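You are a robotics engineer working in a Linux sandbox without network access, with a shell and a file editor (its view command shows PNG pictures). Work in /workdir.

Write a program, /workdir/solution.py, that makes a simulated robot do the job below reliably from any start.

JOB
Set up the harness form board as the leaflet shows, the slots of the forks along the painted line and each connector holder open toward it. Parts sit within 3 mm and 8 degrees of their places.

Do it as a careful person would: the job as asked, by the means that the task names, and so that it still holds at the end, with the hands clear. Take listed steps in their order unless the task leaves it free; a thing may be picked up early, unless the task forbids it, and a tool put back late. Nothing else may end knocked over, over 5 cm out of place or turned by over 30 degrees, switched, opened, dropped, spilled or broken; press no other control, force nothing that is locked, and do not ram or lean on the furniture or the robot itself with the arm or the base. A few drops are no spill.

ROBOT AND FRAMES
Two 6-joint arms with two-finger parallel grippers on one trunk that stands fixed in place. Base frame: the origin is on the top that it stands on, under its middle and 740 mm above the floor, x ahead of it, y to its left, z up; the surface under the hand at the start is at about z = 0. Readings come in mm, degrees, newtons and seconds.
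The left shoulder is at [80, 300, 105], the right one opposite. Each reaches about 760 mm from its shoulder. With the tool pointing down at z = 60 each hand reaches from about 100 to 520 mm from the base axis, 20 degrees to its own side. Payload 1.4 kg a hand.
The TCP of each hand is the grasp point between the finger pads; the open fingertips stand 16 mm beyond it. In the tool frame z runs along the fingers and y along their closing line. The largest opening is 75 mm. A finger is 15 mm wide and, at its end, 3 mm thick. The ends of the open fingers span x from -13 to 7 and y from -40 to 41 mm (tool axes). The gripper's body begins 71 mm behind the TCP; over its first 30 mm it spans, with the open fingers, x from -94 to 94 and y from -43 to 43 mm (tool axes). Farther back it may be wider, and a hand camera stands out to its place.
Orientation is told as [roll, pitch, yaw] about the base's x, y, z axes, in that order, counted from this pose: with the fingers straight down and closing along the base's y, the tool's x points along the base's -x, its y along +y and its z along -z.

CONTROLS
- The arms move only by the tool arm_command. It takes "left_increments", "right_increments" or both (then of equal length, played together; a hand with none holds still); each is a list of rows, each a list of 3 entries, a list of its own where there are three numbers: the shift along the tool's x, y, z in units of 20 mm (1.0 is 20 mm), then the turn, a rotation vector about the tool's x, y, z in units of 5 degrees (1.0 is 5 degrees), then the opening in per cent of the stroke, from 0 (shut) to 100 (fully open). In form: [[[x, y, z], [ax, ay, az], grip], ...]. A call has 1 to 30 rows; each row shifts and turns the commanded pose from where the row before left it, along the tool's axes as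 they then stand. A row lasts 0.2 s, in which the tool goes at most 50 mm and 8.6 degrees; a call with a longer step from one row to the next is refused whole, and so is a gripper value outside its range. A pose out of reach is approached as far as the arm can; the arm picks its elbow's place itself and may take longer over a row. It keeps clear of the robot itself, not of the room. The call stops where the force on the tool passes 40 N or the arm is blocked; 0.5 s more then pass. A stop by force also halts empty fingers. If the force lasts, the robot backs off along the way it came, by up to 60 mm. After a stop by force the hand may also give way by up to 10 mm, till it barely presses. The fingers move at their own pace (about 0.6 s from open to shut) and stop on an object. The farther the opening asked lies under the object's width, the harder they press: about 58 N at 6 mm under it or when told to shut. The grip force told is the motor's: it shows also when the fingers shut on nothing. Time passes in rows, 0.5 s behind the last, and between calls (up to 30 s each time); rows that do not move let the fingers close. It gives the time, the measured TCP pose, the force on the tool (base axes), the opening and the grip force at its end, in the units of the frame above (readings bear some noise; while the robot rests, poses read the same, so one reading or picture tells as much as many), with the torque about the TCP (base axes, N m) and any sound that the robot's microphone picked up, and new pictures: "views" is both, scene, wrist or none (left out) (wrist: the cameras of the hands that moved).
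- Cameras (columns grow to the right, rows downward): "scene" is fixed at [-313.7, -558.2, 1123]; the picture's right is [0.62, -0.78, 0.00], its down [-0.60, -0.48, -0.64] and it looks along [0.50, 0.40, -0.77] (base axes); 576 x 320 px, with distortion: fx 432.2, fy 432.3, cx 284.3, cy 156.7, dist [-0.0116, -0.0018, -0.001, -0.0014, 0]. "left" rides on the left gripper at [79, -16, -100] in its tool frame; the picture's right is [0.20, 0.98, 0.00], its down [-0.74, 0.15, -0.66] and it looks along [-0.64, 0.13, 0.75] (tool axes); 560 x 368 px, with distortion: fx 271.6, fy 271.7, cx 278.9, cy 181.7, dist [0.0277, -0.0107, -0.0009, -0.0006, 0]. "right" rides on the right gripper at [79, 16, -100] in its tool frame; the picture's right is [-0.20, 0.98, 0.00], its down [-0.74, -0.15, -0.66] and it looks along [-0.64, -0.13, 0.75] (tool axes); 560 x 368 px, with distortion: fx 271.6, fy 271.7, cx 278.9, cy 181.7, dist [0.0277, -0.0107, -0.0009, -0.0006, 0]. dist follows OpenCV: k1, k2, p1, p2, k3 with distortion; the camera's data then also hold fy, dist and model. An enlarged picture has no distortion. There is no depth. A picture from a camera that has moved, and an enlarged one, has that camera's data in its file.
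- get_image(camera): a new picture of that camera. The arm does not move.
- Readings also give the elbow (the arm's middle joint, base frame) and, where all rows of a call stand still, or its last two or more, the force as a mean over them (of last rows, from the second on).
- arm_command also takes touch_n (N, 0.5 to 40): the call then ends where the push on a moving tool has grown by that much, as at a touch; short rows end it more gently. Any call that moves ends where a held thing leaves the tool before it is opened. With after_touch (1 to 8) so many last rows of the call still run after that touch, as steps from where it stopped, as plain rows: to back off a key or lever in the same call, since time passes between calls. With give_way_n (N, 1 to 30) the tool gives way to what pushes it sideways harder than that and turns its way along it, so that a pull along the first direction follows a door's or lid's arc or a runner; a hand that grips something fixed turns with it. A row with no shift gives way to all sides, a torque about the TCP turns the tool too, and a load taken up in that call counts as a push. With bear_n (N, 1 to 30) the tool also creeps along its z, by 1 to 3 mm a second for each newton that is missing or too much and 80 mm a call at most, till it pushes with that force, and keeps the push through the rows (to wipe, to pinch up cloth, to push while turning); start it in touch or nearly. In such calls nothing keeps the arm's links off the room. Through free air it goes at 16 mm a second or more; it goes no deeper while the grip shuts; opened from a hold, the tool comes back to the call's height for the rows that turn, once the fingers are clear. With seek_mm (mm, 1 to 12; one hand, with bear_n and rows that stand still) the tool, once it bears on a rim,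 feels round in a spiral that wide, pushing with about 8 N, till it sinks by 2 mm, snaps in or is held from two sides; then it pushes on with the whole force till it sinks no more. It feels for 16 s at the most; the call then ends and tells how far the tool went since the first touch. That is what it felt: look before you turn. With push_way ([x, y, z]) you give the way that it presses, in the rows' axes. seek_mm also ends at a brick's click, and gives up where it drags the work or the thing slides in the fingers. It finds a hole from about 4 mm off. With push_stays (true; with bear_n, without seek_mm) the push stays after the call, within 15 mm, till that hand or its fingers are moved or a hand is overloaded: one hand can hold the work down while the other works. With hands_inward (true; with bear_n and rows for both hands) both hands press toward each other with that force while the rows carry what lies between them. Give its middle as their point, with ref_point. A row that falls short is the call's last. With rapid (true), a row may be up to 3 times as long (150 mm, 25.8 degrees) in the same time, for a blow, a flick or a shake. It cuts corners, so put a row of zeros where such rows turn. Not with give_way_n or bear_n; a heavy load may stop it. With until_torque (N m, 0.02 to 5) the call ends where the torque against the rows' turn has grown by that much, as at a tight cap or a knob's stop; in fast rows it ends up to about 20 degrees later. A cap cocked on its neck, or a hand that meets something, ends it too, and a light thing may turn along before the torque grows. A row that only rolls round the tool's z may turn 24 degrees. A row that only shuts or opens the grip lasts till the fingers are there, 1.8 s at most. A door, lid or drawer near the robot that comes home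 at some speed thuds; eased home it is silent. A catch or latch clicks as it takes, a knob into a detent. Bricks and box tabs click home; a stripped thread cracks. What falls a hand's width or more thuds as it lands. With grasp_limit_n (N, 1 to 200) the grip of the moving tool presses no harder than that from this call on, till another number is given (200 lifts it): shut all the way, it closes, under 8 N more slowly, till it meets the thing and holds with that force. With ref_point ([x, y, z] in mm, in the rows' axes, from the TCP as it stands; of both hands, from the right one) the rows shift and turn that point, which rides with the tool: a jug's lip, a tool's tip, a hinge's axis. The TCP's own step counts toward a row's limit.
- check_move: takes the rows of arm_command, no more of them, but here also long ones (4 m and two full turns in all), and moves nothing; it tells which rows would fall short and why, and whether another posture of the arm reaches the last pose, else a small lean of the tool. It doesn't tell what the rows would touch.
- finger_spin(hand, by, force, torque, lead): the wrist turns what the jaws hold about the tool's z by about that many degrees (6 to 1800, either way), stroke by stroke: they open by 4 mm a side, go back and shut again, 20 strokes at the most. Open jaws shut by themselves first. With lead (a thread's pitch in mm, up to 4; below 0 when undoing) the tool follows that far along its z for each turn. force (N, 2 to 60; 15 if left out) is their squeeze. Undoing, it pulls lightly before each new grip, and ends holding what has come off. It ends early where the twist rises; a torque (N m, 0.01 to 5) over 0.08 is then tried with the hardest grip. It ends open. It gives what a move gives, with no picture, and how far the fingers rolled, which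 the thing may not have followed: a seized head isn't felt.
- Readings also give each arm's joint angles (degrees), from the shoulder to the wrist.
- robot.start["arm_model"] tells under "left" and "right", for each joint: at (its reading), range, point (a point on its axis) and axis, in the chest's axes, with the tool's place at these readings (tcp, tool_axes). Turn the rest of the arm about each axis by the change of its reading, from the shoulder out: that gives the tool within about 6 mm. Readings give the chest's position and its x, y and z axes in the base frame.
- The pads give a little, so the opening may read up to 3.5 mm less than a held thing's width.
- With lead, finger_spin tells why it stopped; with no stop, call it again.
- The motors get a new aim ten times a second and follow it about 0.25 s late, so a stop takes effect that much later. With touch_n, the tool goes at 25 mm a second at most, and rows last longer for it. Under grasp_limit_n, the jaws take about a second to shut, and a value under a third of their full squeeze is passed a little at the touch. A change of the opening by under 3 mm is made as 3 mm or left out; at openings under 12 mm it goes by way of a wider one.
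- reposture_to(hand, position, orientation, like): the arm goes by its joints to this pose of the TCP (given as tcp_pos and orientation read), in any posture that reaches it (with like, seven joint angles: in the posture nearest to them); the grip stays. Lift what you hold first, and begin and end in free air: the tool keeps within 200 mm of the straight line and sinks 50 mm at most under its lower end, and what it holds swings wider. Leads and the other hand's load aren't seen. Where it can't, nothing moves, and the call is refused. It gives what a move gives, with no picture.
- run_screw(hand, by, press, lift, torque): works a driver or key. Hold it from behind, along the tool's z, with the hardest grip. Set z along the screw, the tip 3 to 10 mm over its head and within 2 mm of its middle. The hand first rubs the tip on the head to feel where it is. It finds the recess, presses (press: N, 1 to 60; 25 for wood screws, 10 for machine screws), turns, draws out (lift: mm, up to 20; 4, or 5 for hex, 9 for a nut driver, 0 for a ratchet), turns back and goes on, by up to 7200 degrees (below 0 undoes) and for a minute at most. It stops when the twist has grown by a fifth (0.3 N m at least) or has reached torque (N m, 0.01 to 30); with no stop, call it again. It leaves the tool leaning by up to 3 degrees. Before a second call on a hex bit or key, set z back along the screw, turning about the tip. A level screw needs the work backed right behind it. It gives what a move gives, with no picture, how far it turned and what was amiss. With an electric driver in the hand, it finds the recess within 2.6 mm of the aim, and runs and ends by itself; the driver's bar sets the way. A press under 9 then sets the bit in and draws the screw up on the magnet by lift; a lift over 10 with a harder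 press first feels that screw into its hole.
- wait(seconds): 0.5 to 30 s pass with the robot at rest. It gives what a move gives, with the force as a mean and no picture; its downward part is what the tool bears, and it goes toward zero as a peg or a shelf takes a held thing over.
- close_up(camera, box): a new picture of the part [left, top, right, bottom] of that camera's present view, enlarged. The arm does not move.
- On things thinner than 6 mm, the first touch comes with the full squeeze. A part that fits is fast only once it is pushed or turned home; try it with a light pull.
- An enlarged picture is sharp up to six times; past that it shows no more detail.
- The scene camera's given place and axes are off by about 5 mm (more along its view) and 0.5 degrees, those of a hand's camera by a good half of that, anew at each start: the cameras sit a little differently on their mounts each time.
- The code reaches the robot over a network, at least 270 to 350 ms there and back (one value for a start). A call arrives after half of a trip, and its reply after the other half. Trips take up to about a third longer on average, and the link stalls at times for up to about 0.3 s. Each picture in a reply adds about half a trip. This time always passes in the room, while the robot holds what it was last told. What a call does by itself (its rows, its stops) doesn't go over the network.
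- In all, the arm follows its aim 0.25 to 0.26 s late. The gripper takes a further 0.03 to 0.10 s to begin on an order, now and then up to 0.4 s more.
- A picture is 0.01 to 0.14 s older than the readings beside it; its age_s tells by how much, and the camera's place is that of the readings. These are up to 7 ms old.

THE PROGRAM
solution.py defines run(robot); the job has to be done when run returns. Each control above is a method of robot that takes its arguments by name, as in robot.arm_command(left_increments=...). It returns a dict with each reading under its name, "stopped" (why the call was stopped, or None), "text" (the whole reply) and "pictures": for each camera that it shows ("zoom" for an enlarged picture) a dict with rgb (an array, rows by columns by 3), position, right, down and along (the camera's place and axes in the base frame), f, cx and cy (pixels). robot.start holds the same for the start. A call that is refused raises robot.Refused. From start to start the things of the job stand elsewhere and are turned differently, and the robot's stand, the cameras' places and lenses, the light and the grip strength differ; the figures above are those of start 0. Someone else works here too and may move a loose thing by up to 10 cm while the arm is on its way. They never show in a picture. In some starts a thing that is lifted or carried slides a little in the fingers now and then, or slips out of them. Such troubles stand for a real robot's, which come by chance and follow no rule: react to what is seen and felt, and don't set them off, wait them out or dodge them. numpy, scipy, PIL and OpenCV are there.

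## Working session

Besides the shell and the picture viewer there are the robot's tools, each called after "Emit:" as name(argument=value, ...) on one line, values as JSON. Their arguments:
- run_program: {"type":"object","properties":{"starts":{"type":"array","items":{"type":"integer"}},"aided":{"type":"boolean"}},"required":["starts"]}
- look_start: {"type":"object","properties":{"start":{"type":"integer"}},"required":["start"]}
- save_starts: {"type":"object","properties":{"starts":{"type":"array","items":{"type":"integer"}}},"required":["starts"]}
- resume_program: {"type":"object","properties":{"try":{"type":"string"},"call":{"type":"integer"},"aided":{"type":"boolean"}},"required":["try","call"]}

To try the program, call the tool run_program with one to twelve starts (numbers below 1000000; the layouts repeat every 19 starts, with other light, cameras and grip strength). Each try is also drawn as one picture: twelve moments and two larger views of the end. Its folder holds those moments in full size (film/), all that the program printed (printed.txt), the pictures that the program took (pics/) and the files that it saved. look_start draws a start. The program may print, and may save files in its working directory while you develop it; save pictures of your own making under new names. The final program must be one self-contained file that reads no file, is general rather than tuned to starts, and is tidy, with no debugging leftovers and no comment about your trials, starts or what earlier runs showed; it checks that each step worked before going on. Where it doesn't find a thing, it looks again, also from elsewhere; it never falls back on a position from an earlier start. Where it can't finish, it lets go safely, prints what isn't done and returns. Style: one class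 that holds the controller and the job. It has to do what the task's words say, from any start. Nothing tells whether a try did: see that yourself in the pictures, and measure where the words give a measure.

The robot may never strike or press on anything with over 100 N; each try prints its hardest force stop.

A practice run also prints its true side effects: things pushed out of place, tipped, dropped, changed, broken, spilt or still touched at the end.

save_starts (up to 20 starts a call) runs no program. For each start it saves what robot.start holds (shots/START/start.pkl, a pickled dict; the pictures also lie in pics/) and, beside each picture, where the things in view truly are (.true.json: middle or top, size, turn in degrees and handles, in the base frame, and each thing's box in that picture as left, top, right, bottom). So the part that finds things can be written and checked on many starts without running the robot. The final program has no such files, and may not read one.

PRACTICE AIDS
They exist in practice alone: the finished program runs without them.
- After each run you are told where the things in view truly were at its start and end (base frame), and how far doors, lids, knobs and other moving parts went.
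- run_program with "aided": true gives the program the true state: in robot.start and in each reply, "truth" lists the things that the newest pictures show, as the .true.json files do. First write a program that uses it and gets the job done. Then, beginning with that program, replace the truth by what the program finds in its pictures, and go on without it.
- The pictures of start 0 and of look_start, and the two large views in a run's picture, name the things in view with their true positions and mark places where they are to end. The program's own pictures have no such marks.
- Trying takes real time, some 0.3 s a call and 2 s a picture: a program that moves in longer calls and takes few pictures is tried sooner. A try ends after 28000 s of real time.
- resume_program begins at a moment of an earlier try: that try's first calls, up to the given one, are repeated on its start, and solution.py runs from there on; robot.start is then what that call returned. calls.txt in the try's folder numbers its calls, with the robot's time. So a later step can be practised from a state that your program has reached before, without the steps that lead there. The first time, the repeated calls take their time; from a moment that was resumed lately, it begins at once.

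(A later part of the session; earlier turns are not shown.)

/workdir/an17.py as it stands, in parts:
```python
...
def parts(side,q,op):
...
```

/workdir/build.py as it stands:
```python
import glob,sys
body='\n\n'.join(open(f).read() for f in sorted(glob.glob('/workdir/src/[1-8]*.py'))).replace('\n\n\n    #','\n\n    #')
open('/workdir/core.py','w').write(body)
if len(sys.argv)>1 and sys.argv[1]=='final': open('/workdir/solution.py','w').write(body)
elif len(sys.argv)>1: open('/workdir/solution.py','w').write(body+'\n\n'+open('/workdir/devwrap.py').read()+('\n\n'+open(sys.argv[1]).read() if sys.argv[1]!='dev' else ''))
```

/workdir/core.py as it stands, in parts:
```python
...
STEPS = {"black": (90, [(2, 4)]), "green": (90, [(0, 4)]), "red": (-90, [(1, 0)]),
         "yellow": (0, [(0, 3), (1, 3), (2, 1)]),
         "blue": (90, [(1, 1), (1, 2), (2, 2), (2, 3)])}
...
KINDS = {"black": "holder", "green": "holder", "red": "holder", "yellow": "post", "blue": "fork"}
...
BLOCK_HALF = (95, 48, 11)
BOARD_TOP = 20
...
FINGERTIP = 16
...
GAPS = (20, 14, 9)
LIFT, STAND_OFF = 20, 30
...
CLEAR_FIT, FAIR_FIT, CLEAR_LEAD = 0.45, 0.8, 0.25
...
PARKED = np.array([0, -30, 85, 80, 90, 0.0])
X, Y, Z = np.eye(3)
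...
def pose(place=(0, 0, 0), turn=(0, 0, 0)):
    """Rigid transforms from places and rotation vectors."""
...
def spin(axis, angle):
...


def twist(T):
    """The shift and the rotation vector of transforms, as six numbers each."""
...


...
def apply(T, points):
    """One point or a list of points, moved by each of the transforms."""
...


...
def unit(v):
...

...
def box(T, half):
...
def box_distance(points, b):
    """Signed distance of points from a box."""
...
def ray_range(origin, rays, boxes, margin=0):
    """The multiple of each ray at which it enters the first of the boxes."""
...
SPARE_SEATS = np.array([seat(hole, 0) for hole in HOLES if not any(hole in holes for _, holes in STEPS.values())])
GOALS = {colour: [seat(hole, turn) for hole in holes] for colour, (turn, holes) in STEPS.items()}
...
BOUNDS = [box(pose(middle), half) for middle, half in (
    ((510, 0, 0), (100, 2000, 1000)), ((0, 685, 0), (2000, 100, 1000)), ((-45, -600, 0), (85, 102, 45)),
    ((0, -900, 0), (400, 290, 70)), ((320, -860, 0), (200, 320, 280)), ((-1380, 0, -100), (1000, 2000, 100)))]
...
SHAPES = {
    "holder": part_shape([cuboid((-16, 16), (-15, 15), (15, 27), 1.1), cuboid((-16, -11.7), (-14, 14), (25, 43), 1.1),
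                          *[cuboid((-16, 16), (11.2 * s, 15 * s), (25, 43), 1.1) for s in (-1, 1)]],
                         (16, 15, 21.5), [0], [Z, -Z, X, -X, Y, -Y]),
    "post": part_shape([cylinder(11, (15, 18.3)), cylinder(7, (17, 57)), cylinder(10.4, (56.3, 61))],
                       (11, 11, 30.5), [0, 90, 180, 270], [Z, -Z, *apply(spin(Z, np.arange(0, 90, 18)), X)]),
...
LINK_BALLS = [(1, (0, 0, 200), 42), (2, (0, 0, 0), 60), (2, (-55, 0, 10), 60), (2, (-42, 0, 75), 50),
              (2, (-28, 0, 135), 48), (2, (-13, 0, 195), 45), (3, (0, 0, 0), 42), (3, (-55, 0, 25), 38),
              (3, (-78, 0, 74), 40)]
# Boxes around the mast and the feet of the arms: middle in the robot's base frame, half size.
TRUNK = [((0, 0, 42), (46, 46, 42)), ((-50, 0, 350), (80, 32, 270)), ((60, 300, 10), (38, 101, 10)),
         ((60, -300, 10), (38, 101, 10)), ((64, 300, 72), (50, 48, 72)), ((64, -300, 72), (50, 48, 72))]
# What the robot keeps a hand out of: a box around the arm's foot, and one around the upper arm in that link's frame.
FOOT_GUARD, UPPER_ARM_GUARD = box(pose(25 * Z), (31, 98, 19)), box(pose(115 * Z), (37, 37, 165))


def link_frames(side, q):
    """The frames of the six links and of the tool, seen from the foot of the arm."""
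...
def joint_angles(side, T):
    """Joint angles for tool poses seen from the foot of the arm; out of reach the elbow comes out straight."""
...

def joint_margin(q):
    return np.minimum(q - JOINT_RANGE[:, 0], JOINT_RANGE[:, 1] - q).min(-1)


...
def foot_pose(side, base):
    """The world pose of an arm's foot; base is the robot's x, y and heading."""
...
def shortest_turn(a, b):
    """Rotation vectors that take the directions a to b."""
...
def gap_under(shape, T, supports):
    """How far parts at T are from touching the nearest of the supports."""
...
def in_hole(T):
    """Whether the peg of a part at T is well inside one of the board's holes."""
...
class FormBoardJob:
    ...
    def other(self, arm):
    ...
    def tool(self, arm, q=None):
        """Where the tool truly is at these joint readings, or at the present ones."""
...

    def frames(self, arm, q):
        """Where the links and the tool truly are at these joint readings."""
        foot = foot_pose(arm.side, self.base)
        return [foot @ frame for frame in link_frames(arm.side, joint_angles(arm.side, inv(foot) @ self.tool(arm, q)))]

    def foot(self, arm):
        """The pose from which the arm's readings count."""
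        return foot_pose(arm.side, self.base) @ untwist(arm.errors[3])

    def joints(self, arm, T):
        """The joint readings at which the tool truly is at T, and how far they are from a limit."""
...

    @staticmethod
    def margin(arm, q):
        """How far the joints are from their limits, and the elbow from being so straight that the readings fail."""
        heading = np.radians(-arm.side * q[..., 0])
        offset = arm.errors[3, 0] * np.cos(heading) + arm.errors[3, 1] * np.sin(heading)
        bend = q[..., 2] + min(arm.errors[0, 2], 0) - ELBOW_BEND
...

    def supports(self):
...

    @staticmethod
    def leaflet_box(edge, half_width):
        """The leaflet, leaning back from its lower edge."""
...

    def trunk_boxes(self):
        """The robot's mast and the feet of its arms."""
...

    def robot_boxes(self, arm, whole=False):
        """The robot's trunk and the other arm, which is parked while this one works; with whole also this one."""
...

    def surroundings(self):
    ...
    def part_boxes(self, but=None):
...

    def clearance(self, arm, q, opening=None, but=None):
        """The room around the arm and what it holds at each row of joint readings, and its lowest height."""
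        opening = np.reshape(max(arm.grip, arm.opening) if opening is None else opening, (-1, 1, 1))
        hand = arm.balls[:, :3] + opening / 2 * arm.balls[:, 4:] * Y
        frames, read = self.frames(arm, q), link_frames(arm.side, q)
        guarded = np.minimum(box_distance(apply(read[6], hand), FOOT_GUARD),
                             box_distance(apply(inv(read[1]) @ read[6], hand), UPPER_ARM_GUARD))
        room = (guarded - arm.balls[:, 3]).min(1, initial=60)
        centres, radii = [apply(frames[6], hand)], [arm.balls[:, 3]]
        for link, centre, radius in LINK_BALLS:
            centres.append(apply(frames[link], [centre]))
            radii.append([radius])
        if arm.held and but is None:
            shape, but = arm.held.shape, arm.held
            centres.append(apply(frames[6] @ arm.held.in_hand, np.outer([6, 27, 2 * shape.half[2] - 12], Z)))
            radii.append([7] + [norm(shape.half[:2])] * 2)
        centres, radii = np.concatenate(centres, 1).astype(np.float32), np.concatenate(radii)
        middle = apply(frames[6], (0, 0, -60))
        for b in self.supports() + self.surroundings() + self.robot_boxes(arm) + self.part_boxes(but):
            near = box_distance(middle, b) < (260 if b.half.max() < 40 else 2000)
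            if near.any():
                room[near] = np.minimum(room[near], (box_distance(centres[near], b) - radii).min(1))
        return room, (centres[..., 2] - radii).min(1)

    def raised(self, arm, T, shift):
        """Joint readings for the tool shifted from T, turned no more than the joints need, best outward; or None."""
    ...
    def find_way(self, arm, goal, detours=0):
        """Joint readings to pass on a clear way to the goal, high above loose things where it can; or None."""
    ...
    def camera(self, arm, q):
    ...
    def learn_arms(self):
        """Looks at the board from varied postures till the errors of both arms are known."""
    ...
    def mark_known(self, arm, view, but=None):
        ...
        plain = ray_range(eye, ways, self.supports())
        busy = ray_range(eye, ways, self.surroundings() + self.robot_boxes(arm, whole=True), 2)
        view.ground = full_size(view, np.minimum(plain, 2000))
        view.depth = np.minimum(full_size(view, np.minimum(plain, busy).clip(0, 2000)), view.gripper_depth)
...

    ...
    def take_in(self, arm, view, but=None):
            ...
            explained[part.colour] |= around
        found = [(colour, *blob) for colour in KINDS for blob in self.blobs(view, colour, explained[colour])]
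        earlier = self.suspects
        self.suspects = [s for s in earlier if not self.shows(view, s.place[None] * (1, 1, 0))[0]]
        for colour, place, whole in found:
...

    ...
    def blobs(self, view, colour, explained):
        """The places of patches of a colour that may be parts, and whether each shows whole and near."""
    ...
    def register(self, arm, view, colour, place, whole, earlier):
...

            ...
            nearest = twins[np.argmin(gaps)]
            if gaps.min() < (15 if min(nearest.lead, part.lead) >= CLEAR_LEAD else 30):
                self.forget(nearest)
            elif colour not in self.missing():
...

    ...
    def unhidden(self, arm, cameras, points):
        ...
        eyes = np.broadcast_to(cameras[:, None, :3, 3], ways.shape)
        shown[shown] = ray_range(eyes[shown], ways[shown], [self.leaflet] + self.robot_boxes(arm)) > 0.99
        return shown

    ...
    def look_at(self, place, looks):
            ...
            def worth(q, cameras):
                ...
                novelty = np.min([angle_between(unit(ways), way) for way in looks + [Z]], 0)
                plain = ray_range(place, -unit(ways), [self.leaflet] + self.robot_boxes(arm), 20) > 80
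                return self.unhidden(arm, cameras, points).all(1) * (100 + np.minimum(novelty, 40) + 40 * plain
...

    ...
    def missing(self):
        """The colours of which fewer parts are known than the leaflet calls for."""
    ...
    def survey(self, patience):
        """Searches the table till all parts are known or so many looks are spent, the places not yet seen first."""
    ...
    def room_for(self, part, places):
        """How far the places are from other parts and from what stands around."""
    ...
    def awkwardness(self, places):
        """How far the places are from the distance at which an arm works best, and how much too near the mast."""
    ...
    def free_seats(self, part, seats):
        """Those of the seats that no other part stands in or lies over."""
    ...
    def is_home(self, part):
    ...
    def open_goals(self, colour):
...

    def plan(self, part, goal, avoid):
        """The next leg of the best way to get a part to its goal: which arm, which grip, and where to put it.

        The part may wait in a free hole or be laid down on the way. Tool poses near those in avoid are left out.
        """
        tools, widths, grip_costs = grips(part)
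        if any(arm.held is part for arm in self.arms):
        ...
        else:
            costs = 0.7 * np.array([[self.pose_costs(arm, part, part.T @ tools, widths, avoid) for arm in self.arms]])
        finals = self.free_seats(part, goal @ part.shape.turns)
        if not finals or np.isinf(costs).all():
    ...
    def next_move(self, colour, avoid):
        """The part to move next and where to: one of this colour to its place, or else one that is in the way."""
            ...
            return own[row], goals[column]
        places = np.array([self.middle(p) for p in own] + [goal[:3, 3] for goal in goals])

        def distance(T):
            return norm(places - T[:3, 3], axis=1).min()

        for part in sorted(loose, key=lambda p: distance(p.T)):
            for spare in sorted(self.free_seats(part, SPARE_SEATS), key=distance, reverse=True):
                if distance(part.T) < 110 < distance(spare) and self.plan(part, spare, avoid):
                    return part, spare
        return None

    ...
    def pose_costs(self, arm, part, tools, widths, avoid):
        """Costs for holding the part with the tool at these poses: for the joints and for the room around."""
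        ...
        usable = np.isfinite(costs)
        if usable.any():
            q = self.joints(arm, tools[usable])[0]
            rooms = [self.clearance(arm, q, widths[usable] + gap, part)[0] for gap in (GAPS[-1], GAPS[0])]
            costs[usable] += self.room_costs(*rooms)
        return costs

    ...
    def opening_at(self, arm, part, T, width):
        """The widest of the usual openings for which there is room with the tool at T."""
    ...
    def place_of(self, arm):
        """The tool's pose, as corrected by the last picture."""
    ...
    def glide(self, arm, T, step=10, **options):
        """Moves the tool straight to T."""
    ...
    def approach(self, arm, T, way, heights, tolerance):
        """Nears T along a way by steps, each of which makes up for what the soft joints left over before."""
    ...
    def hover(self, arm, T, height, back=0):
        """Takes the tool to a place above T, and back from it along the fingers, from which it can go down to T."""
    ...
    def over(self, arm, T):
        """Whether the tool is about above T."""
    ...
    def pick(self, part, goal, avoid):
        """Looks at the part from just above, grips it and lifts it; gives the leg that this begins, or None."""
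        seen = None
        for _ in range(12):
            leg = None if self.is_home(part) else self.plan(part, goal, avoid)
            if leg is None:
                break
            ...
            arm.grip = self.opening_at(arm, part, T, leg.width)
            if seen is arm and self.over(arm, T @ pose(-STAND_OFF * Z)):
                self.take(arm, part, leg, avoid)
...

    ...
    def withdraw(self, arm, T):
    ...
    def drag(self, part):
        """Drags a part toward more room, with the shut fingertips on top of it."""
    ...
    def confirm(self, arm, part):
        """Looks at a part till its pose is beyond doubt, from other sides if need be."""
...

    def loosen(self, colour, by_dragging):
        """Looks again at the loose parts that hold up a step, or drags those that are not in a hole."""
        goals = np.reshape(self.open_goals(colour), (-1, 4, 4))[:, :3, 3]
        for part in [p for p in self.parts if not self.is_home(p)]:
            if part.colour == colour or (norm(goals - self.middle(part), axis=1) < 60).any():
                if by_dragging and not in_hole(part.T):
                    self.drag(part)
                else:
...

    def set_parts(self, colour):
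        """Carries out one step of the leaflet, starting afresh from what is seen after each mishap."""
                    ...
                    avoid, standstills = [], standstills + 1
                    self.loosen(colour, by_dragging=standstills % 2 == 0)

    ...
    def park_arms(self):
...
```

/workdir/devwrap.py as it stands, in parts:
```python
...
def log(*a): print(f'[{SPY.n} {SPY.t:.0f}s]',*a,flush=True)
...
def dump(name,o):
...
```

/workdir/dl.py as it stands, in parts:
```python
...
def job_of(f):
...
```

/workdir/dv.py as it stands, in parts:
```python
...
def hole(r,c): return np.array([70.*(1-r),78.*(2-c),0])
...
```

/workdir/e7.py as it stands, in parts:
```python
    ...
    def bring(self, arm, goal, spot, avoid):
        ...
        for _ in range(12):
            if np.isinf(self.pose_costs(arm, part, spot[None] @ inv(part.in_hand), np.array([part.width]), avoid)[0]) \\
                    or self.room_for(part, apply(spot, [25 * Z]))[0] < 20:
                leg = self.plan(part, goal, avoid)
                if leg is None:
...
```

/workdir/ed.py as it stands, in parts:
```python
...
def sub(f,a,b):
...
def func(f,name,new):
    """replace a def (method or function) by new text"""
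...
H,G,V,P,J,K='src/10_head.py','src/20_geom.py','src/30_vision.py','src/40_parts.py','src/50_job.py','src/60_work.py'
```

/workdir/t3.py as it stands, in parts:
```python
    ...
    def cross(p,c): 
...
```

```bash
cd /workdir && cat > e18.py <<'E'
from ed import *
sub(G,'''# What the robot keeps a hand out of: a box around the arm's foot, and one around the upper arm in that link's frame.
FOOT_GUARD, UPPER_ARM_GUARD = box(pose(25 * Z), (31, 98, 19)), box(pose(115 * Z), (37, 37, 165))
''','''# Boxes and their roundings that a hand must stay out of: around its arm's foot, and around its upper arm.
FOOT_GUARDS = [(box(pose(28 * Z), (30, 101, 22)), 0), (box(pose(50 * Z), (0, 0, 30)), 39)]
UPPER_ARM_GUARDS = [(box(pose(20 * Z), (0, 0, 17)), 44), (box(pose(140 * Z), (16, 14, 130)), 12)]
''')
sub(G,'''def joint_margin(q):''','''def guard_distance(frames, points):
    """How far points given in the tool frame are from the arm's own foot and upper arm."""
    on_foot, on_arm = apply(frames[6], points), apply(inv(frames[1]) @ frames[6], points)
    return np.min([box_distance(on_foot, b) - rounding for b, rounding in FOOT_GUARDS]
                  + [box_distance(on_arm, b) - rounding for b, rounding in UPPER_ARM_GUARDS], 0)


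def joint_margin(q):''')
func(J,'frames','''    def frames(self, arm, q):
        """Where the links and the tool truly are at these joint readings, seen from the arm's foot."""
        return link_frames(arm.side, joint_angles(arm.side, inv(foot_pose(arm.side, self.base)) @ self.tool(arm, q)))
''')
func(J,'trunk_boxes','''    def trunk_boxes(self, but=0):
        """The robot's mast and the feet of its arms, but for the foot on one side."""
        base = pose((*self.base[:2], 0), self.base[2] * Z)
        return [box(base @ pose(middle), half) for middle, half in TRUNK if but * middle[1] <= 0]
''')
func(J,'robot_boxes','''    def arm_boxes(self, arm, q=PARKED):
        """The upper arm, the forearm, the wrist and the hand; an arm is parked while the other one works."""
        frames = foot_pose(arm.side, self.base) @ self.frames(arm, q)
        return [box(frames[link] @ pose(middle), half) for link, middle, half in LINK_BOXES]

    def screens(self, arm):
        """What may hide the table from the arm's camera."""
        return [self.leaflet] + self.trunk_boxes() + self.arm_boxes(self.other(arm))
''')
sub(G,'''# Boxes around the mast and''','''# Boxes around the links and the hand: number of the link, middle in its frame, half size.
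LINK_BOXES = [(1, (0, 0, 140), (38, 45, 170)), (2, (-30, 0, 125), (70, 48, 170)), (3, (-38, 0, 40), (78, 45, 80)),
              (6, (0, 0, -62), (100, 66, 80))]
# Boxes around the mast and''')
func(J,'clearance','''    def clearance(self, arm, q, opening=None, but=None):
        """The room around the arm and what it holds at each row of joint readings, and its lowest height.

        A little way into the guards of the arm itself still counts as narrow room, since the robot checks those.
        """
        opening = np.reshape(max(arm.grip, arm.opening) if opening is None else opening, (-1, 1, 1))
        balls = arm.balls
        if arm.held and but is None:
            but, half = arm.held, arm.held.shape.half
            centres = apply(but.in_hand, np.outer([6, 27, 2 * half[2] - 12], Z))
            balls = np.r_[balls, np.c_[centres, [7] + [norm(half[:2])] * 2, np.zeros(3)]]
        hand, frames = balls[:, :3] + opening / 2 * balls[:, 4:] * Y, self.frames(arm, q)
        guarded = np.minimum(guard_distance(frames, hand), guard_distance(link_frames(arm.side, q), hand))
        room = np.interp((guarded - balls[:, 3]).min(1), (-105, -5, 1, 60), (-100, 0.4, 1, 60))
        frames = [foot_pose(arm.side, self.base) @ frame for frame in frames]
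        centres = [apply(frames[6], hand)] + [apply(frames[link], [centre]) for link, centre, _ in LINK_BALLS]
        centres, radii = np.concatenate(centres, 1), np.r_[balls[:, 3], [radius for *_, radius in LINK_BALLS]]
        middle = apply(frames[6], (0, 0, -60))
        for b in (self.supports() + self.surroundings() + self.trunk_boxes(arm.side) + self.arm_boxes(self.other(arm))
                  + self.part_boxes(but)):
            near = box_distance(middle, b) < (260 if b.half.max() < 40 else 2000)
            if near.any():
                room[near] = np.minimum(room[near], (box_distance(centres[near], b) - radii).min(1))
        return room, (centres[..., 2] - radii).min(1)
''')
sub(J,'''        busy = ray_range(eye, ways, self.surroundings() + self.robot_boxes(arm, whole=True), 2)
''','''        busy = ray_range(eye, ways, BOUNDS + self.screens(arm) + self.arm_boxes(arm, arm.q)[:2], 2)
''')
sub(J,"ways[shown], [self.leaflet] + self.robot_boxes(arm))","ways[shown], self.screens(arm))")
sub(J,"-unit(ways), [self.leaflet] + self.robot_boxes(arm), 20)","-unit(ways), self.screens(arm), 20)")
# suspects of finished colours
sub(J,'''        found = [(colour, *blob) for colour in KINDS for blob in self.blobs(view, colour, explained[colour])]
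        earlier = self.suspects
''','''        wanted = [colour for colour in KINDS if self.open_goals(colour)]
        found = [(colour, *blob) for colour in wanted for blob in self.blobs(view, colour, explained[colour])]
        earlier = [s for s in self.suspects if s.colour in wanted]
''')
sub(J,'''            if gaps.min() < (15 if min(nearest.lead, part.lead) >= CLEAR_LEAD else 30):
''','''            if gaps.min() < (15 if nearest.seen is view and min(nearest.lead, part.lead) >= CLEAR_LEAD else 30):
''')
# hysteresis
sub(K,'''    def plan(self, part, goal, avoid):''','''    def plan(self, part, goal, avoid, haste=0):''')
sub(K,'''Tool poses near those in avoid are left out.
''','''Tool poses near those in avoid are left out.
        Haste is the cost of changing to a grip other than the one that a hand is poised for.
''')
sub(K,'''            costs = 0.7 * np.array([[self.pose_costs(arm, part, part.T @ tools, widths, avoid) for arm in self.arms]])
''','''            costs = np.array([[0.7 * self.pose_costs(arm, part, part.T @ tools, widths, avoid)
                               + haste * ~self.over(arm, part.T @ tools, STAND_OFF) for arm in self.arms]])
''')
func(K,'way_out','''    @staticmethod
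    def way_out(T):
        """The way from a grip that is nearest to straight up and runs along the pads."""
        return unit(Z - T[..., 2, 1:2] * T[..., :3, 1])
''')
func(K,'over','''    def over(self, arm, T, back=0):
        """Whether the tool is about above T, and back from it along the fingers."""
        now = self.place_of(arm)
        aside = np.cross(now[:3, 3] - apply(T, -back * Z), self.way_out(T))
        return (norm(aside, axis=-1) < 20) & (norm(twist(inv(now) @ T)[..., 3:], axis=-1) < 22)
''')
sub(K,'''        seen = None
        for _ in range(12):
            leg = None if self.is_home(part) else self.plan(part, goal, avoid)
''','''        seen = None
        for attempt in range(12):
            leg = None if self.is_home(part) else self.plan(part, goal, avoid, 5 * attempt if seen else 0)
''')
sub(K,"self.over(arm, T @ pose(-STAND_OFF * Z)):","self.over(arm, T, STAND_OFF):")
# moving things out of the way
sub(K,'''        places = np.array([self.middle(p) for p in own] + [goal[:3, 3] for goal in goals])

        def distance(T):
            return norm(places - T[:3, 3], axis=1).min()

        for part in sorted(loose, key=lambda p: distance(p.T)):
            for spare in sorted(self.free_seats(part, SPARE_SEATS), key=distance, reverse=True):
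                if distance(part.T) < 110 < distance(spare) and self.plan(part, spare, avoid):
                    return part, spare
''','''
        def distance(part, T):
            places = [self.middle(p) for p in own if p is not part] + [goal[:3, 3] for goal in goals]
            return norm(places - T[:3, 3], axis=1).min()

        for part in sorted(loose, key=lambda p: distance(p, p.T)):
            for spare in sorted(self.free_seats(part, SPARE_SEATS), key=lambda T: -distance(part, T)):
                if distance(part, part.T) < 110 < distance(part, spare) and self.plan(part, spare, avoid):
                    return part, spare
''')
sub(K,'''        goals = np.reshape(self.open_goals(colour), (-1, 4, 4))[:, :3, 3]
''','''        goals = np.reshape(self.open_goals(colour), (-1, 4, 4))[:, :3, 3]
        self.suspects = [s for s in self.suspects if s.colour in self.missing()]
''')
E
python e18.py && python build.py && grep -n "robot_boxes\|self.frames(" core.py; cat > t12.py <<'E'
from dl import *
def gname(G): return f"lean {np.degrees(np.arctan2(G[2,0],-G[2,2])):.0f} close {np.degrees(np.arctan2(-G[0,1],G[1,1])):.0f} tip {apply(G,16*Z).round()}"
for f in sys.argv[1:]:
    j=job_of(f); j.suspects=[]; print(f)
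    for p in j.parts:
        if not j.is_home(p):
            t=time.time(); r=j.plan(p,j.open_goals(p.colour)[0],[])
            s=''
            if r:
                q=j.joints(r.arm,p.T@r.grip)[0]; b=r.arm.balls; hand=b[:,:3]+(r.width+9)/2*b[:,4:]*Y
                s=f"{r.cost:.0f} {r.arm.name} {gname(r.grip)} -> {r.spot[:3,3].round()} guards true {(guard_distance(j.frames(r.arm,q),hand)-b[:,3]).min():.1f} read {(guard_distance(link_frames(r.arm.side,q),hand)-b[:,3]).min():.1f}"
            print('  ',p.colour,j.middle(p).round(),f'{time.time()-t:.1f}s',s)
E
python t12.py runs/026_start5021/state_0259.pkz runs/026_start5021/state_0683.pkz runs/026_start5025/state_0137.pkz runs/026_start5025/state_0166.pkz runs/026_start5025/state_0181.pkz
```

```text
908:        frames = foot_pose(arm.side, self.base) @ self.frames(arm, q)
937:        hand, frames = balls[:, :3] + opening / 2 * balls[:, 4:] * Y, self.frames(arm, q)
runs/026_start5021/state_0259.pkz
   blue [-167.  -64.   30.] 0.2s 47 left lean 10 close -0 tip [-0.  0. 41.] -> [ 0. 78.  5.] guards true 4.6 read 7.3
   yellow [-144.   71.   11.] 0.7s 113 left lean 85 close 12 tip [-1. -0. 45.] -> [-35. -63.  31.] guards true 4.0 read 2.5
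   blue [-188. -311.   30.] 0.2s 34 left lean -0 close -0 tip [ 0.  0. 31.] -> [ 0. 78.  5.] guards true 97.5 read 95.9
   blue [-182.  367.   30.] 0.1s 34 left lean -5 close 180 tip [-1.  0. 31.] -> [ 0. 78.  5.] guards true 199.5 read 196.9
   blue [-225.  203.   30.] 0.2s 33 left lean -5 close -0 tip [ 1.  0. 31.] -> [ 0. 78.  5.] guards true 63.9 read 61.9
runs/026_start5021/state_0683.pkz
   blue [-167.  -63.   30.] 0.2s 49 left lean 10 close -0 tip [-0.  0. 41.] -> [-70. -78.   5.] guards true 3.8 read 6.4
   yellow [-143.   69.   12.] 1.3s 116 left lean 90 close 11 tip [-1. -0. 45.] -> [-190.  284.   11.] guards true 9.1 read 7.7
runs/026_start5025/state_0137.pkz
   red [-138.  320.   21.] 0.2s 37 left lean 5 close -0 tip [-1.  0. 22.] -> [  0. 156.   5.] guards true 17.0 read 11.4
   yellow [113.  20.  35.] 0.3s 32 right lean -20 close -120 tip [-2. -3. 48.] -> [ 70. -78.   5.] guards true 190.8 read 187.0
   blue [144. 259.  30.] 0.2s 41 left lean -5 close 180 tip [-1.  0. 31.] -> [ 0. 78.  5.] guards true 222.2 read 223.6
   yellow [125. 391.  30.] 0.3s 40 left lean -30 close 150 tip [-5.  3. 48.] -> [ 70. -78.   5.] guards true 206.4 read 203.8
   blue [202. 305.  32.] 0.2s 43 left lean -25 close -0 tip [ 5.  0. 32.] -> [ 0. 78.  5.] guards true 216.0 read 220.5
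   yellow [-214.  156.   30.] 0.5s 35 right lean -25 close 60 tip [ 2.  4. 48.] -> [ 70. -78.   5.] guards true 215.0 read 217.0
   blue [  2. -40.  28.] 0.2s 65 left lean -55 close 180 tip [-1.  0. 41.] -> [ 0. 78.  5.] guards true 220.1 read 224.2
   blue [ 190. -206.   30.] 0.2s 34 right lean -15 close -0 tip [ 3.  0. 31.] -> [ 0. 78.  5.] guards true 209.2 read 208.2
   green [-157. -225.   21.] 0.2s 55 right lean 10 close 180 tip [ 2. -0. 22.] -> [  70. -156.    5.] guards true -2.0 read -0.7
runs/026_start5025/state_0166.pkz
   red [-138.  320.   21.] 0.2s 37 left lean 5 close -0 tip [-1.  0. 22.] -> [  0. 156.   5.] guards true 16.9 read 11.4
   yellow [113.  20.  35.] 0.3s 36 right lean -20 close 180 tip [-4.  0. 48.] -> [ 70. -78.   5.] guards true 205.5 read 204.4
   blue [144. 259.  30.] 0.2s 41 left lean -5 close 180 tip [-1.  0. 31.] -> [ 0. 78.  5.] guards true 222.2 read 223.6
   yellow [125. 391.  30.] 0.3s 40 left lean -30 close 150 tip [-5.  3. 48.] -> [ 70. -78.   5.] guards true 206.4 read 203.8
   blue [202. 305.  32.] 0.2s 43 left lean -25 close -0 tip [ 5.  0. 32.] -> [ 0. 78.  5.] guards true 216.1 read 220.5
   yellow [-214.  156.   30.] 0.5s 38 right lean -25 close 90 tip [ 0.  5. 48.] -> [ 70. -78.   5.] guards true 208.0 read 206.2
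   blue [  2. -40.  28.] 0.2s 65 left lean -55 close 180 tip [-1.  0. 41.] -> [ 0. 78.  5.] guards true 220.1 read 224.2
   blue [ 190. -206.   30.] 0.2s 37 right lean -15 close -0 tip [ 3.  0. 31.] -> [ 0. 78.  5.] guards true 209.2 read 208.2
   green [-180. -196.   16.] 0.3s 120 right lean 105 close -0 tip [-11.   0.  36.] -> [-34.  44.  36.] guards true 0.2 read 0.2
runs/026_start5025/state_0181.pkz
   red [-138.  320.   21.] 0.2s 37 left lean 5 close -0 tip [-1.  0. 22.] -> [  0. 156.   5.] guards true 16.9 read 11.4
   yellow [113.  20.  35.] 0.3s 37 right lean -20 close 180 tip [-4.  0. 48.] -> [ 70. -78.   5.] guards true 205.5 read 204.4
   blue [144. 259.  30.] 0.2s 42 left lean -5 close 180 tip [-1.  0. 31.] -> [ 0. 78.  5.] guards true 222.2 read 223.6
   yellow [125. 391.  30.] 0.3s 40 left lean -30 close 150 tip [-5.  3. 48.] -> [ 70. -78.   5.] guards true 206.4 read 203.8
   blue [202. 305.  32.] 0.2s 43 left lean -25 close -0 tip [ 5.  0. 32.] -> [ 0. 78.  5.] guards true 216.1 read 220.5
   yellow [-214.  156.   30.] 0.5s 39 right lean -20 close -0 tip [ 4.  0. 48.] -> [ 70. -78.   5.] guards true 198.0 read 196.9
   blue [  2. -40.  28.] 0.2s 65 left lean -55 close 180 tip [-1.  0. 41.] -> [ 0. 78.  5.] guards true 220.1 read 224.2
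   blue [ 190. -206.   30.] 0.2s 37 right lean -15 close -0 tip [ 3.  0. 31.] -> [ 0. 78.  5.] guards true 209.2 read 208.2
   green [-168. -172.   16.] 0.3s 102 right lean 90 close -0 tip [-11.   0.  33.] -> [-34.  45.  36.] guards true 9.7 read 13.2
```

```bash
cd /workdir && cat > t13.py <<'E'
# planner-only simulation on random layouts
from dl import *
from multiprocessing import Pool
import os
cv2.setNumThreads(1)
SRC=[sorted(glob.glob(r+'/state_*'))[-1] for r in sorted(glob.glob('runs/02[46]_*'))]
def layout(seed):
    R=np.random.default_rng(seed); j=job_of(SRC[seed%len(SRC)])
    j.base=twist(inv(pose((R.uniform(285,355),R.uniform(-135,440),0),R.uniform(-7,7)*Z)))[[0,1,5]]
    j.leaflet=j.leaflet_box(pose((R.uniform(259,331),R.uniform(-16,74),0),R.uniform(-9,9)*Z)@pose(-96.5*X),222)
    j.blocks=[box(pose((20,295*s,10)),BLOCK_HALF) for s in (-1,1)]; j.parts=[]; j.suspects=[]
    for a in j.arms: a.q=PARKED.copy(); a.drift=np.eye(4); a.opening=a.grip=13
    for c in GOALS:
        for _ in GOALS[c]:
            sh=SHAPES[KINDS[c]]
            T=np.eye(4) if R.random()>.17 else pose(turn=shortest_turn([X,-X,Y,-Y][R.integers(4) if KINDS[c]!='fork' else 2*(R.random()<.3)],Z))
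            while True:
                U=spin(Z,R.uniform(0,360))@T; U=pose(-apply(U,sh.middle))@U; U=pose((R.uniform(-232,248),R.uniform(-443,456),-gap_under(sh,U,[j.table])))@U
                m=apply(U,sh.middle)
                if gap_under(sh,U,j.supports()[1:])>8 and gap_under(sh,U,j.trunk_boxes()+[j.leaflet])>15 and all(norm(m-j.middle(p))>52 for p in j.parts) and ray_range(m,Z[None],[j.leaflet],15)[0]>999: break
            j.parts.append(Record(colour=c,shape=sh,T=U,lead=.25,seen=None))
    return j
def goto(j,arm,T,h,back=0):
    q=j.raised(arm,T,h*j.way_out(T)-back*T[:3,2])
    if q is None or j.find_way(arm,q) is None: return False
    j.other(arm).q=PARKED.copy(); arm.q=q; return True
def one(seed):
    j=layout(seed); legs=0; notes=[]; t0=time.time()
    for c in STEPS:
        avoid=[]
        for it in range(10+6*len(GOALS[c])):
            if not j.open_goals(c): break
            mv=j.next_move(c,avoid)
            if not mv:
                for p in j.parts:
                    if p.colour==c and not j.is_home(p):
                        m=j.middle(p); notes.append(f"STUCK {c} {m.round()} up {p.T[2,:3].round(1)} feet {[int(norm((m-j.foot(a)[:3,3])[:2])) for a in j.arms]} mast {norm(m[:2]-j.base[:2]):.0f} avoid {len(avoid)}")
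                        with gzip.open(f'tmp/stuck_{seed}_{c}.pkz','wb') as f: pickle.dump({k:v for k,v in vars(j).items() if k!='ground'},f)
                for p in j.parts:
                    if p.colour==c and not j.is_home(p): p.T=j.open_goals(c)[0]
                break
            part,goal=mv
            for _ in range(12):
                leg=j.plan(part,goal,avoid)
                if leg is None: break
                arm,T=leg.arm,part.T@leg.grip; arm.grip=arm.opening=j.opening_at(arm,part,T,leg.width)
                if not goto(j,arm,T,LIFT+5,STAND_OFF): avoid.append((arm,T)); notes.append('nohover'); continue
                arm.q=j.joints(arm,pose(22*Z)@T)[0]; arm.held,part.in_hand,part.width=part,inv(leg.grip),leg.width; arm.grip=0; arm.opening=leg.width
                U=leg.spot@leg.grip
                if goto(j,arm,U,LIFT+10): part.T=leg.spot; legs+=1; T=U
                else: avoid.append((arm,U)); notes.append('nocarry')
                arm.held=None; q=j.raised(arm,T,25*j.way_out(T)-30*T[:3,2]); arm.q=PARKED.copy() if q is None else q
                break
        else: notes.append('EXHAUSTED '+c)
    print(seed,'legs',legs,f'{time.time()-t0:.0f}s',*notes,flush=True)
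if __name__=='__main__': Pool(2).map(one,eval(sys.argv[1]),1)
E
export OMP_NUM_THREADS=1 OPENBLAS_NUM_THREADS=1; timeout 560 python t13.py 'range(60)' > tmp/t13.txt 2>&1; cut -c1-250 tmp/t13.txt | sort -n
```

```text
0 legs 11 23s
1 legs 10 19s STUCK blue [154. 423.  30.] up [0. 0. 1.] feet [672, 1207] mast 966 avoid 0 STUCK blue [ 91. 383.   8.] up [1. 0. 0.] feet [604, 1151] mast 903 avoid 0
2 legs 10 22s
3 legs 10 22s
4 legs 11 20s
5 legs 11 21s
6 legs 10 23s
7 legs 14 28s
8 legs 10 20s
9 legs 10 19s
10 legs 11 20s
11 legs 12 29s
12 legs 11 17s STUCK green [ -7. 391.  16.] up [-1.  0.  0.] feet [569, 1132] mast 863 avoid 0 STUCK blue [190. 422.  30.] up [0. 0. 1.] feet [699, 1211] mast 970 avoid 0
13 legs 9 16s STUCK black [205. 442.  21.] up [0. 0. 1.] feet [670, 1204] mast 963 avoid 0 STUCK blue [242. 285.  30.] up [0. 0. 1.] feet [599, 1084] mast 868 avoid 0
14 legs 12 31s
15 legs 10 16s STUCK blue [186. 378.   8.] up [1. 0. 0.] feet [604, 1111] mast 884 avoid 0 STUCK blue [159. 454.  30.] up [0. 0. 1.] feet [641, 1171] mast 933 avoid 0
16 legs 10 20s
17 legs 11 21s
18 legs 11 29s STUCK yellow [220. 403.  11.] up [1. 0. 0.] feet [623, 1081] mast 868 avoid 0
19 legs 13 26s
20 legs 15 39s
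21 legs 11 24s
22 legs 11 26s
23 legs 10 20s
24 legs 12 30s
25 legs 10 22s
26 legs 10 26s nocarry nocarry nocarry
27 legs 11 24s
28 legs 11 21s
29 legs 11 29s
30 legs 10 19s
31 legs 12 26s
32 legs 9 18s STUCK blue [182. 342.  13.] up [0. 1. 0.] feet [493, 928] mast 721 avoid 0
33 legs 11 24s
34 legs 9 18s STUCK green [248. 376.  21.] up [0. 0. 1.] feet [635, 1140] mast 915 avoid 0 STUCK blue [216. 312.  30.] up [0. 0. 1.] feet [567, 1069] mast 844 avoid 0
35 legs 10 21s
36 legs 11 25s
37 legs 11 33s
38 legs 10 23s
39 legs 12 30s
40 legs 12 26s
41 legs 14 41s STUCK green [236. 391.  21.] up [0. 0. 1.] feet [655, 1126] mast 918 avoid 0
42 legs 13 39s
43 legs 11 20s
```

```bash
cd /workdir && cat > e19.py <<'E'
from ed import *
func(K,'drag','''    def push(self, part):
        """Pushes a part toward more room with the shut fingertips."""
        middle, corners = self.middle(part), apply(part.T, part.shape.corners)
        ways = apply(spin(Z, np.arange(0, 360, 15)), X)
        places = middle + np.multiply.outer((12, 35), ways)
        room = self.room_for(part, places).clip(None, 60)
        for b in self.supports()[1:] if corners[:, 2].min() < BOARD_TOP / 2 else ():
            room = np.minimum(room, box_distance(places * (1, 1, 0), b))
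        tips = np.array([spin(Z, turn) @ spin(Y, 180 + lean) @ pose(-FINGERTIP * Z)
                         for turn in range(0, 360, 20) for lean in range(-45, 31, 15)])
        for way in ways[np.argsort(0.2 * self.awkwardness(places[1]) - room.sum(0))[:14]]:
            behind = np.r_[(middle + ((corners - middle) @ way).min() * way)[:2], corners[:, 2].min() + 7]
            starts, ends = pose(behind - 14 * way) @ tips, pose(behind + 25 * way) @ tips
            costs = np.array([self.pose_costs(arm, None, starts, 0, []) + self.pose_costs(arm, part, ends, 0, [])
                              for arm in self.arms])
            for choice in np.argsort(costs, axis=None)[:min(3, np.isfinite(costs).sum())]:
                arm, i = self.arms[choice // len(tips)], choice % len(tips)
                arm.grip = 0
                if self.hover(arm, starts[i], LIFT + 40) and self.approach(arm, starts[i], Z, (LIFT, 4, 0), 3):
                    self.glide(arm, ends[i], 3)
                    self.withdraw(arm, self.place_of(arm))
                    part.T, part.lead = pose(30 * way) @ part.T, 0
                    self.confirm(None, part)
                    return
''')
sub(K,'''        if usable.any():
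            q = self.joints(arm, tools[usable])[0]
            rooms = [self.clearance(arm, q, widths[usable] + gap, part)[0] for gap in (GAPS[-1], GAPS[0])]
''','''        if usable.any():
            q, widths = self.joints(arm, tools[usable])[0], np.broadcast_to(widths, usable.shape)[usable]
            rooms = [self.clearance(arm, q, widths + gap, part)[0] for gap in (GAPS[-1], GAPS[0])]
''')
sub(K,'''            if np.isinf(self.pose_costs(arm, part, spot[None] @ inv(part.in_hand), np.array([part.width]), avoid)[0]) \\
                    or self.room_for(part, apply(spot, [25 * Z]))[0] < 20:
''','''            cost = self.pose_costs(arm, part, spot[None] @ inv(part.in_hand), part.width, avoid)[0]
            if np.isinf(cost) or self.room_for(part, apply(spot, 25 * Z)) < 20:
''')
sub(K,'''    def loosen(self, colour, by_dragging):
        """Looks again at the loose parts that hold up a step, or drags those that are not in a hole."""''','''    def loosen(self, colour, by_pushing):
        """Looks again at the loose parts that hold up a step, or pushes those that are not in a hole."""''')
sub(K,'''                if by_dragging and not in_hole(part.T):
                    self.drag(part)''','''                if by_pushing and not in_hole(part.T):
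                    self.push(part)''')
sub(K,"by_dragging=standstills","by_pushing=standstills")
E
python e19.py && cat > x9.py <<'E'
NOTE=[]
def main(job):
    job.learn_arms(); job.survey(40)
    order=sorted(job.parts,key=lambda p:min(norm((job.middle(p)-job.foot(a)[:3,3])[:2]) for a in job.arms)-300*(p.T[2,2]<.9))
    for p in order[:4]:
        a=job.middle(p); up=p.T[2,2]; n=SPY.n; log('PUSH',p.colour,a.round())
        job.push(p); NOTE.append(f"\n{p.colour} {a.round()} {up:.1f} -> {(job.middle(p)-a).round()} {p.T[2,2]:.1f} known {any(p is x for x in job.parts)} calls {SPY.n-n}")
    for c in STEPS: job.set_parts(c)
    job.park_arms()
E
python build.py x9.py
```

```text
(no output)
```

Emit:
run_program(starts=[157,161,168], aided=true)

```text
start 157: the program ran to its end; ended at 785 s after 496 calls; force stops 0; side effects: none; picture: runs/028_start157/film.png
truly, at the start (base frame, mm): routing fork middle [128.0, 712.0, 31.0], turned 128.0 degrees; routing fork middle [85.0, 549.0, 31.0], turned -104.0 degrees; routing fork middle [125.0, 36.0, 31.0], turned -97.0 degrees; routing fork middle [145.0, 283.0, 31.0], turned -169.0 degrees; corner post middle [167.0, 417.0, 11.0], turned 102.0 degrees; corner post middle [510.0, 649.0, 31.0], turned 87.0 degrees; corner post middle [180.0, 232.0, 31.0], turned -97.0 degrees; red connector holder middle [169.0, 524.0, 22.0], turned 28.0 degrees; green connector holder middle [394.0, 128.0, 22.0], turned -54.0 degrees; black connector holder middle [221.0, -71.0, 22.0], turned 14.0 degrees; blue fuse middle [327.0, -257.0, 25.0], turned -90.0 degrees; red fuse middle [327.0, -217.0, 25.0], turned -90.0 degrees; fuse box cover middle [388.0, -422.0, 31.0], turned -90.0 degrees; orange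 fuse middle [277.0, -258.0, 25.0], turned -90.0 degrees; orange fuse middle [326.0, -177.0, 25.0], turned -90.0 degrees; green fuse middle [277.0, -218.0, 25.0], turned -90.0 degrees
truly, at the end (base frame, mm): routing fork middle [242.0, 347.0, 36.0], turned 91.0 degrees; routing fork middle [243.0, 269.0, 36.0], turned -89.0 degrees; routing fork middle [312.0, 347.0, 36.0], turned -90.0 degrees; routing fork middle [312.0, 426.0, 36.0], turned -90.0 degrees; corner post middle [313.0, 270.0, 36.0], turned -2.0 degrees; corner post middle [383.0, 270.0, 36.0], turned 90.0 degrees; corner post middle [241.0, 425.0, 36.0], turned -179.0 degrees; red connector holder middle [311.0, 504.0, 27.0], turned -90.0 degrees; green connector holder middle [383.0, 193.0, 27.0], turned 91.0 degrees; black connector holder middle [243.0, 191.0, 27.0], turned 90.0 degrees; orange fuse middle [277.0, -258.0, 25.0], turned -90.0 degrees; yellow fuse middle [227.0, -258.0, 25.0], turned -90.0 degrees; blue fuse middle [327.0, -257.0, 25.0], turned -90.0 degrees; green fuse middle [277.0, -218.0, 25.0], turned -90.0 degrees; yellow fuse middle [227.0, -218.0, 25.0], turned -90.0 degrees; red fuse middle [327.0, -217.0, 25.0], turned -90.0 degrees






















































































































































































































































































































































































































































































































































































































































































































































































































































































































































































































































































































































































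















































































































































































































































































































































































































































































































































































































































































































































































































































































































































































































































calls 496 pics 147 sim 785s real 583s (robot 476s) 
yellow [-144.   68.   11.] 0.0 -> [-6. 22.  1.] -0.1 known True calls 12 
blue [-167.  -63.   30.] 1.0 -> [ 12. -64. -17.] -0.0 known True calls 12 
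yellow [-133. -113.   30.] 1.0 -> [  6.  56. -19.] 0.0 known True calls 16 
blue [-226.  203.   30.] 1.0 -> [ 15.  49. -22.] 0.0 known True calls 13

start 161: the program ran to its end; ended at 1021 s after 593 calls; force stops 0; side effects: none; picture: runs/028_start161/film.png
truly, at the start (base frame, mm): routing fork middle [476.0, 218.0, 31.0], turned 60.0 degrees; routing fork middle [546.0, 255.0, 31.0], turned -158.0 degrees; routing fork middle [491.0, -256.0, 31.0], turned 148.0 degrees; routing fork middle [479.0, -179.0, 8.0], turned -1.0 degrees; corner post middle [122.0, 144.0, 31.0], turned 103.0 degrees; corner post middle [478.0, 347.0, 31.0], turned -43.0 degrees; corner post middle [445.0, -9.0, 31.0], turned 115.0 degrees; red connector holder middle [206.0, 300.0, 22.0], turned 12.0 degrees; green connector holder middle [143.0, -241.0, 22.0], turned -62.0 degrees; black connector holder middle [457.0, -309.0, 22.0], turned 118.0 degrees; peg block middle [369.0, 260.0, 11.0], turned -95.0 degrees; peg block middle [313.0, -327.0, 11.0], turned -95.0 degrees; orange fuse middle [281.0, -555.0, 25.0], turned -95.0 degrees; green fuse middle [231.0, -550.0, 25.0], turned -95.0 degrees; red fuse middle [277.0, -595.0, 25.0], turned -95.0 degrees; yellow fuse middle [181.0, -546.0, 25.0], turned -95.0 degrees
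truly, at the end (base frame, mm): routing fork middle [329.0, 46.0, 36.0], turned 85.0 degrees; routing fork middle [252.0, -25.0, 36.0], turned 84.0 degrees; routing fork middle [321.0, -32.0, 36.0], turned -95.0 degrees; routing fork middle [244.0, -103.0, 36.0], turned -96.0 degrees; corner post middle [313.0, -109.0, 36.0], turned 85.0 degrees; corner post middle [259.0, 52.0, 36.0], turned -95.0 degrees; corner post middle [383.0, -116.0, 36.0], turned 85.0 degrees; red connector holder middle [336.0, 123.0, 27.0], turned -96.0 degrees; green connector holder middle [376.0, -193.0, 27.0], turned 84.0 degrees; black connector holder middle [237.0, -180.0, 27.0], turned 84.0 degrees; peg block middle [369.0, 260.0, 11.0], turned -95.0 degrees; peg block middle [313.0, -327.0, 11.0], turned -95.0 degrees; green fuse middle [231.0, -550.0, 25.0], turned -95.0 degrees; yellow fuse middle [181.0, -546.0, 25.0], turned -95.0 degrees; orange fuse middle [281.0, -555.0, 25.0], turned -95.0 degrees; green fuse middle [227.0, -590.0, 25.0], turned -95.0 degrees














































































































































































































































































































































































































































































































































































































































































































































































































































































































































































































































































































































































































































































































































































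




























































































































































































































































































































































































































































































































































































































































































































































































































































calls 593 pics 169 sim 1021s real 741s (robot 620s) 
green [-156. -225.   21.] 1.0 -> [-28.  43.  -5.] 0.0 known True calls 13 
red [-139.  323.   21.] 1.0 -> [42. 55. -6.] -0.0 known True calls 22 
blue [ 171. -132.    8.] 0.0 -> [ -5. -16.  -0.] 0.0 known True calls 14 
yellow [-214.  156.   30.] 1.0 -> [36.  5.  0.] 1.0 known True calls 14

start 168: the program ran to its end; ended at 956 s after 565 calls; force stops 0; side effects: none; picture: runs/028_start168/film.png
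truly, at the start (base frame, mm): routing fork middle [389.0, 324.0, 31.0], turned 74.0 degrees; routing fork middle [389.0, -323.0, 31.0], turned 13.0 degrees; routing fork middle [208.0, -125.0, 31.0], turned -66.0 degrees; corner post middle [169.0, 222.0, 11.0], turned 109.0 degrees; corner post middle [456.0, 315.0, 31.0], turned 57.0 degrees; corner post middle [224.0, -70.0, 31.0], turned -16.0 degrees; red connector holder middle [463.0, 368.0, 22.0], turned 112.0 degrees; green connector holder middle [580.0, -226.0, 22.0], turned -31.0 degrees; black connector holder middle [452.0, -98.0, 22.0], turned 103.0 degrees; orange fuse middle [385.0, -420.0, 25.0], turned -85.0 degrees; peg block middle [374.0, -190.0, 11.0], turned -85.0 degrees; peg block middle [320.0, 397.0, 11.0], turned -85.0 degrees; green fuse middle [335.0, -425.0, 25.0], turned -85.0 degrees; red fuse middle [388.0, -460.0, 25.0], turned -85.0 degrees; green fuse middle [339.0, -465.0, 25.0], turned -85.0 degrees; fuse block middle [339.0, -465.0, 10.0], turned -85.0 degrees
truly, at the end (base frame, mm): routing fork middle [258.0, 95.0, 36.0], turned -85.0 degrees; routing fork middle [320.0, 179.0, 36.0], turned 95.0 degrees; routing fork middle [264.0, 17.0, 36.0], turned 95.0 degrees; routing fork middle [327.0, 101.0, 36.0], turned -84.0 degrees; corner post middle [250.0, 173.0, 36.0], turned 4.0 degrees; corner post middle [334.0, 24.0, 36.0], turned 5.0 degrees; corner post middle [404.0, 30.0, 36.0], turned 5.0 degrees; red connector holder middle [313.0, 257.0, 27.0], turned -85.0 degrees; green connector holder middle [411.0, -47.0, 27.0], turned 95.0 degrees; black connector holder middle [272.0, -60.0, 27.0], turned 95.0 degrees; yellow fuse middle [285.0, -429.0, 25.0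], turned -85.0 degrees; green fuse middle [335.0, -425.0, 25.0], turned -85.0 degrees; yellow fuse middle [289.0, -469.0, 25.0], turned -85.0 degrees; orange fuse middle [385.0, -420.0, 25.0], turned -85.0 degrees; peg block middle [320.0, 397.0, 11.0], turned -85.0 degrees; green fuse middle [339.0, -465.0, 25.0], turned -85.0 degrees













































































































































































































































































































































































































































































































































































































































































































































































































































































































































































































































































































































































































































































































































































































































































































































































































































































































































































































































































































































































































































































































































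























































































calls 565 pics 161 sim 956s real 692s (robot 573s) 
yellow [-145.  134.   11.] -0.0 -> [-10. -17.  -0.] 0.0 known True calls 12 
blue [-130.  337.   30.] 1.0 -> [ 25.  56. -22.] 0.0 known True calls 12 
blue [-139. -214.   30.] 1.0 -> [  3. -63. -22.] -0.0 known False calls 23 
yellow [-118. -162.   30.] 1.0 -> [ 2. 26. -0.] 1.0 known True calls 16
```

```bash
cd /workdir
python rep.py '028_*' | cut -c1-260 | head -70
```

```text
028_start157 i*7 id?yel105 i*2 | 122:bla held?bla138 in | 149:gre in | 174:red in | 202:yel in | 229:yel_ bed | 252:yel_ chk in | 283:yel in | 309:yel_ bed | 332:yel_ in | 358:blu(6.9s) in | 384:blu in | 411:blu_ in id?blu438 i | 442:blu_ bed | 466:blu_ held?b
028_start161 i*6 id?red109 i*4 | 145:bla in | 172:gre_ chk*7 | 179:gre_ bed | 202:gre-NONE NUDGE202 i | 206:gre_ R213 bed | 227:gre_ NOTIN254 in | 270:red_ in | 299:red in | 327:yel in | 352:yel in | 379:yel_ bed | 402:yel in | 431:blu in | 457:blu in | 485:bl
028_start168 i*7 id?blu106 i id?blu110 i lose-blu114 i | 131:bla in | 160:gre in | 188:gre in | 213:red in | 241:yel in | 266:yel in | 291:yel_ bed | 314:yel_ in | 342:blu(6.1s) in | 371:blu in | 398:blu_ R414 lose-blu414 «Starting the step afresh: a part slip
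```

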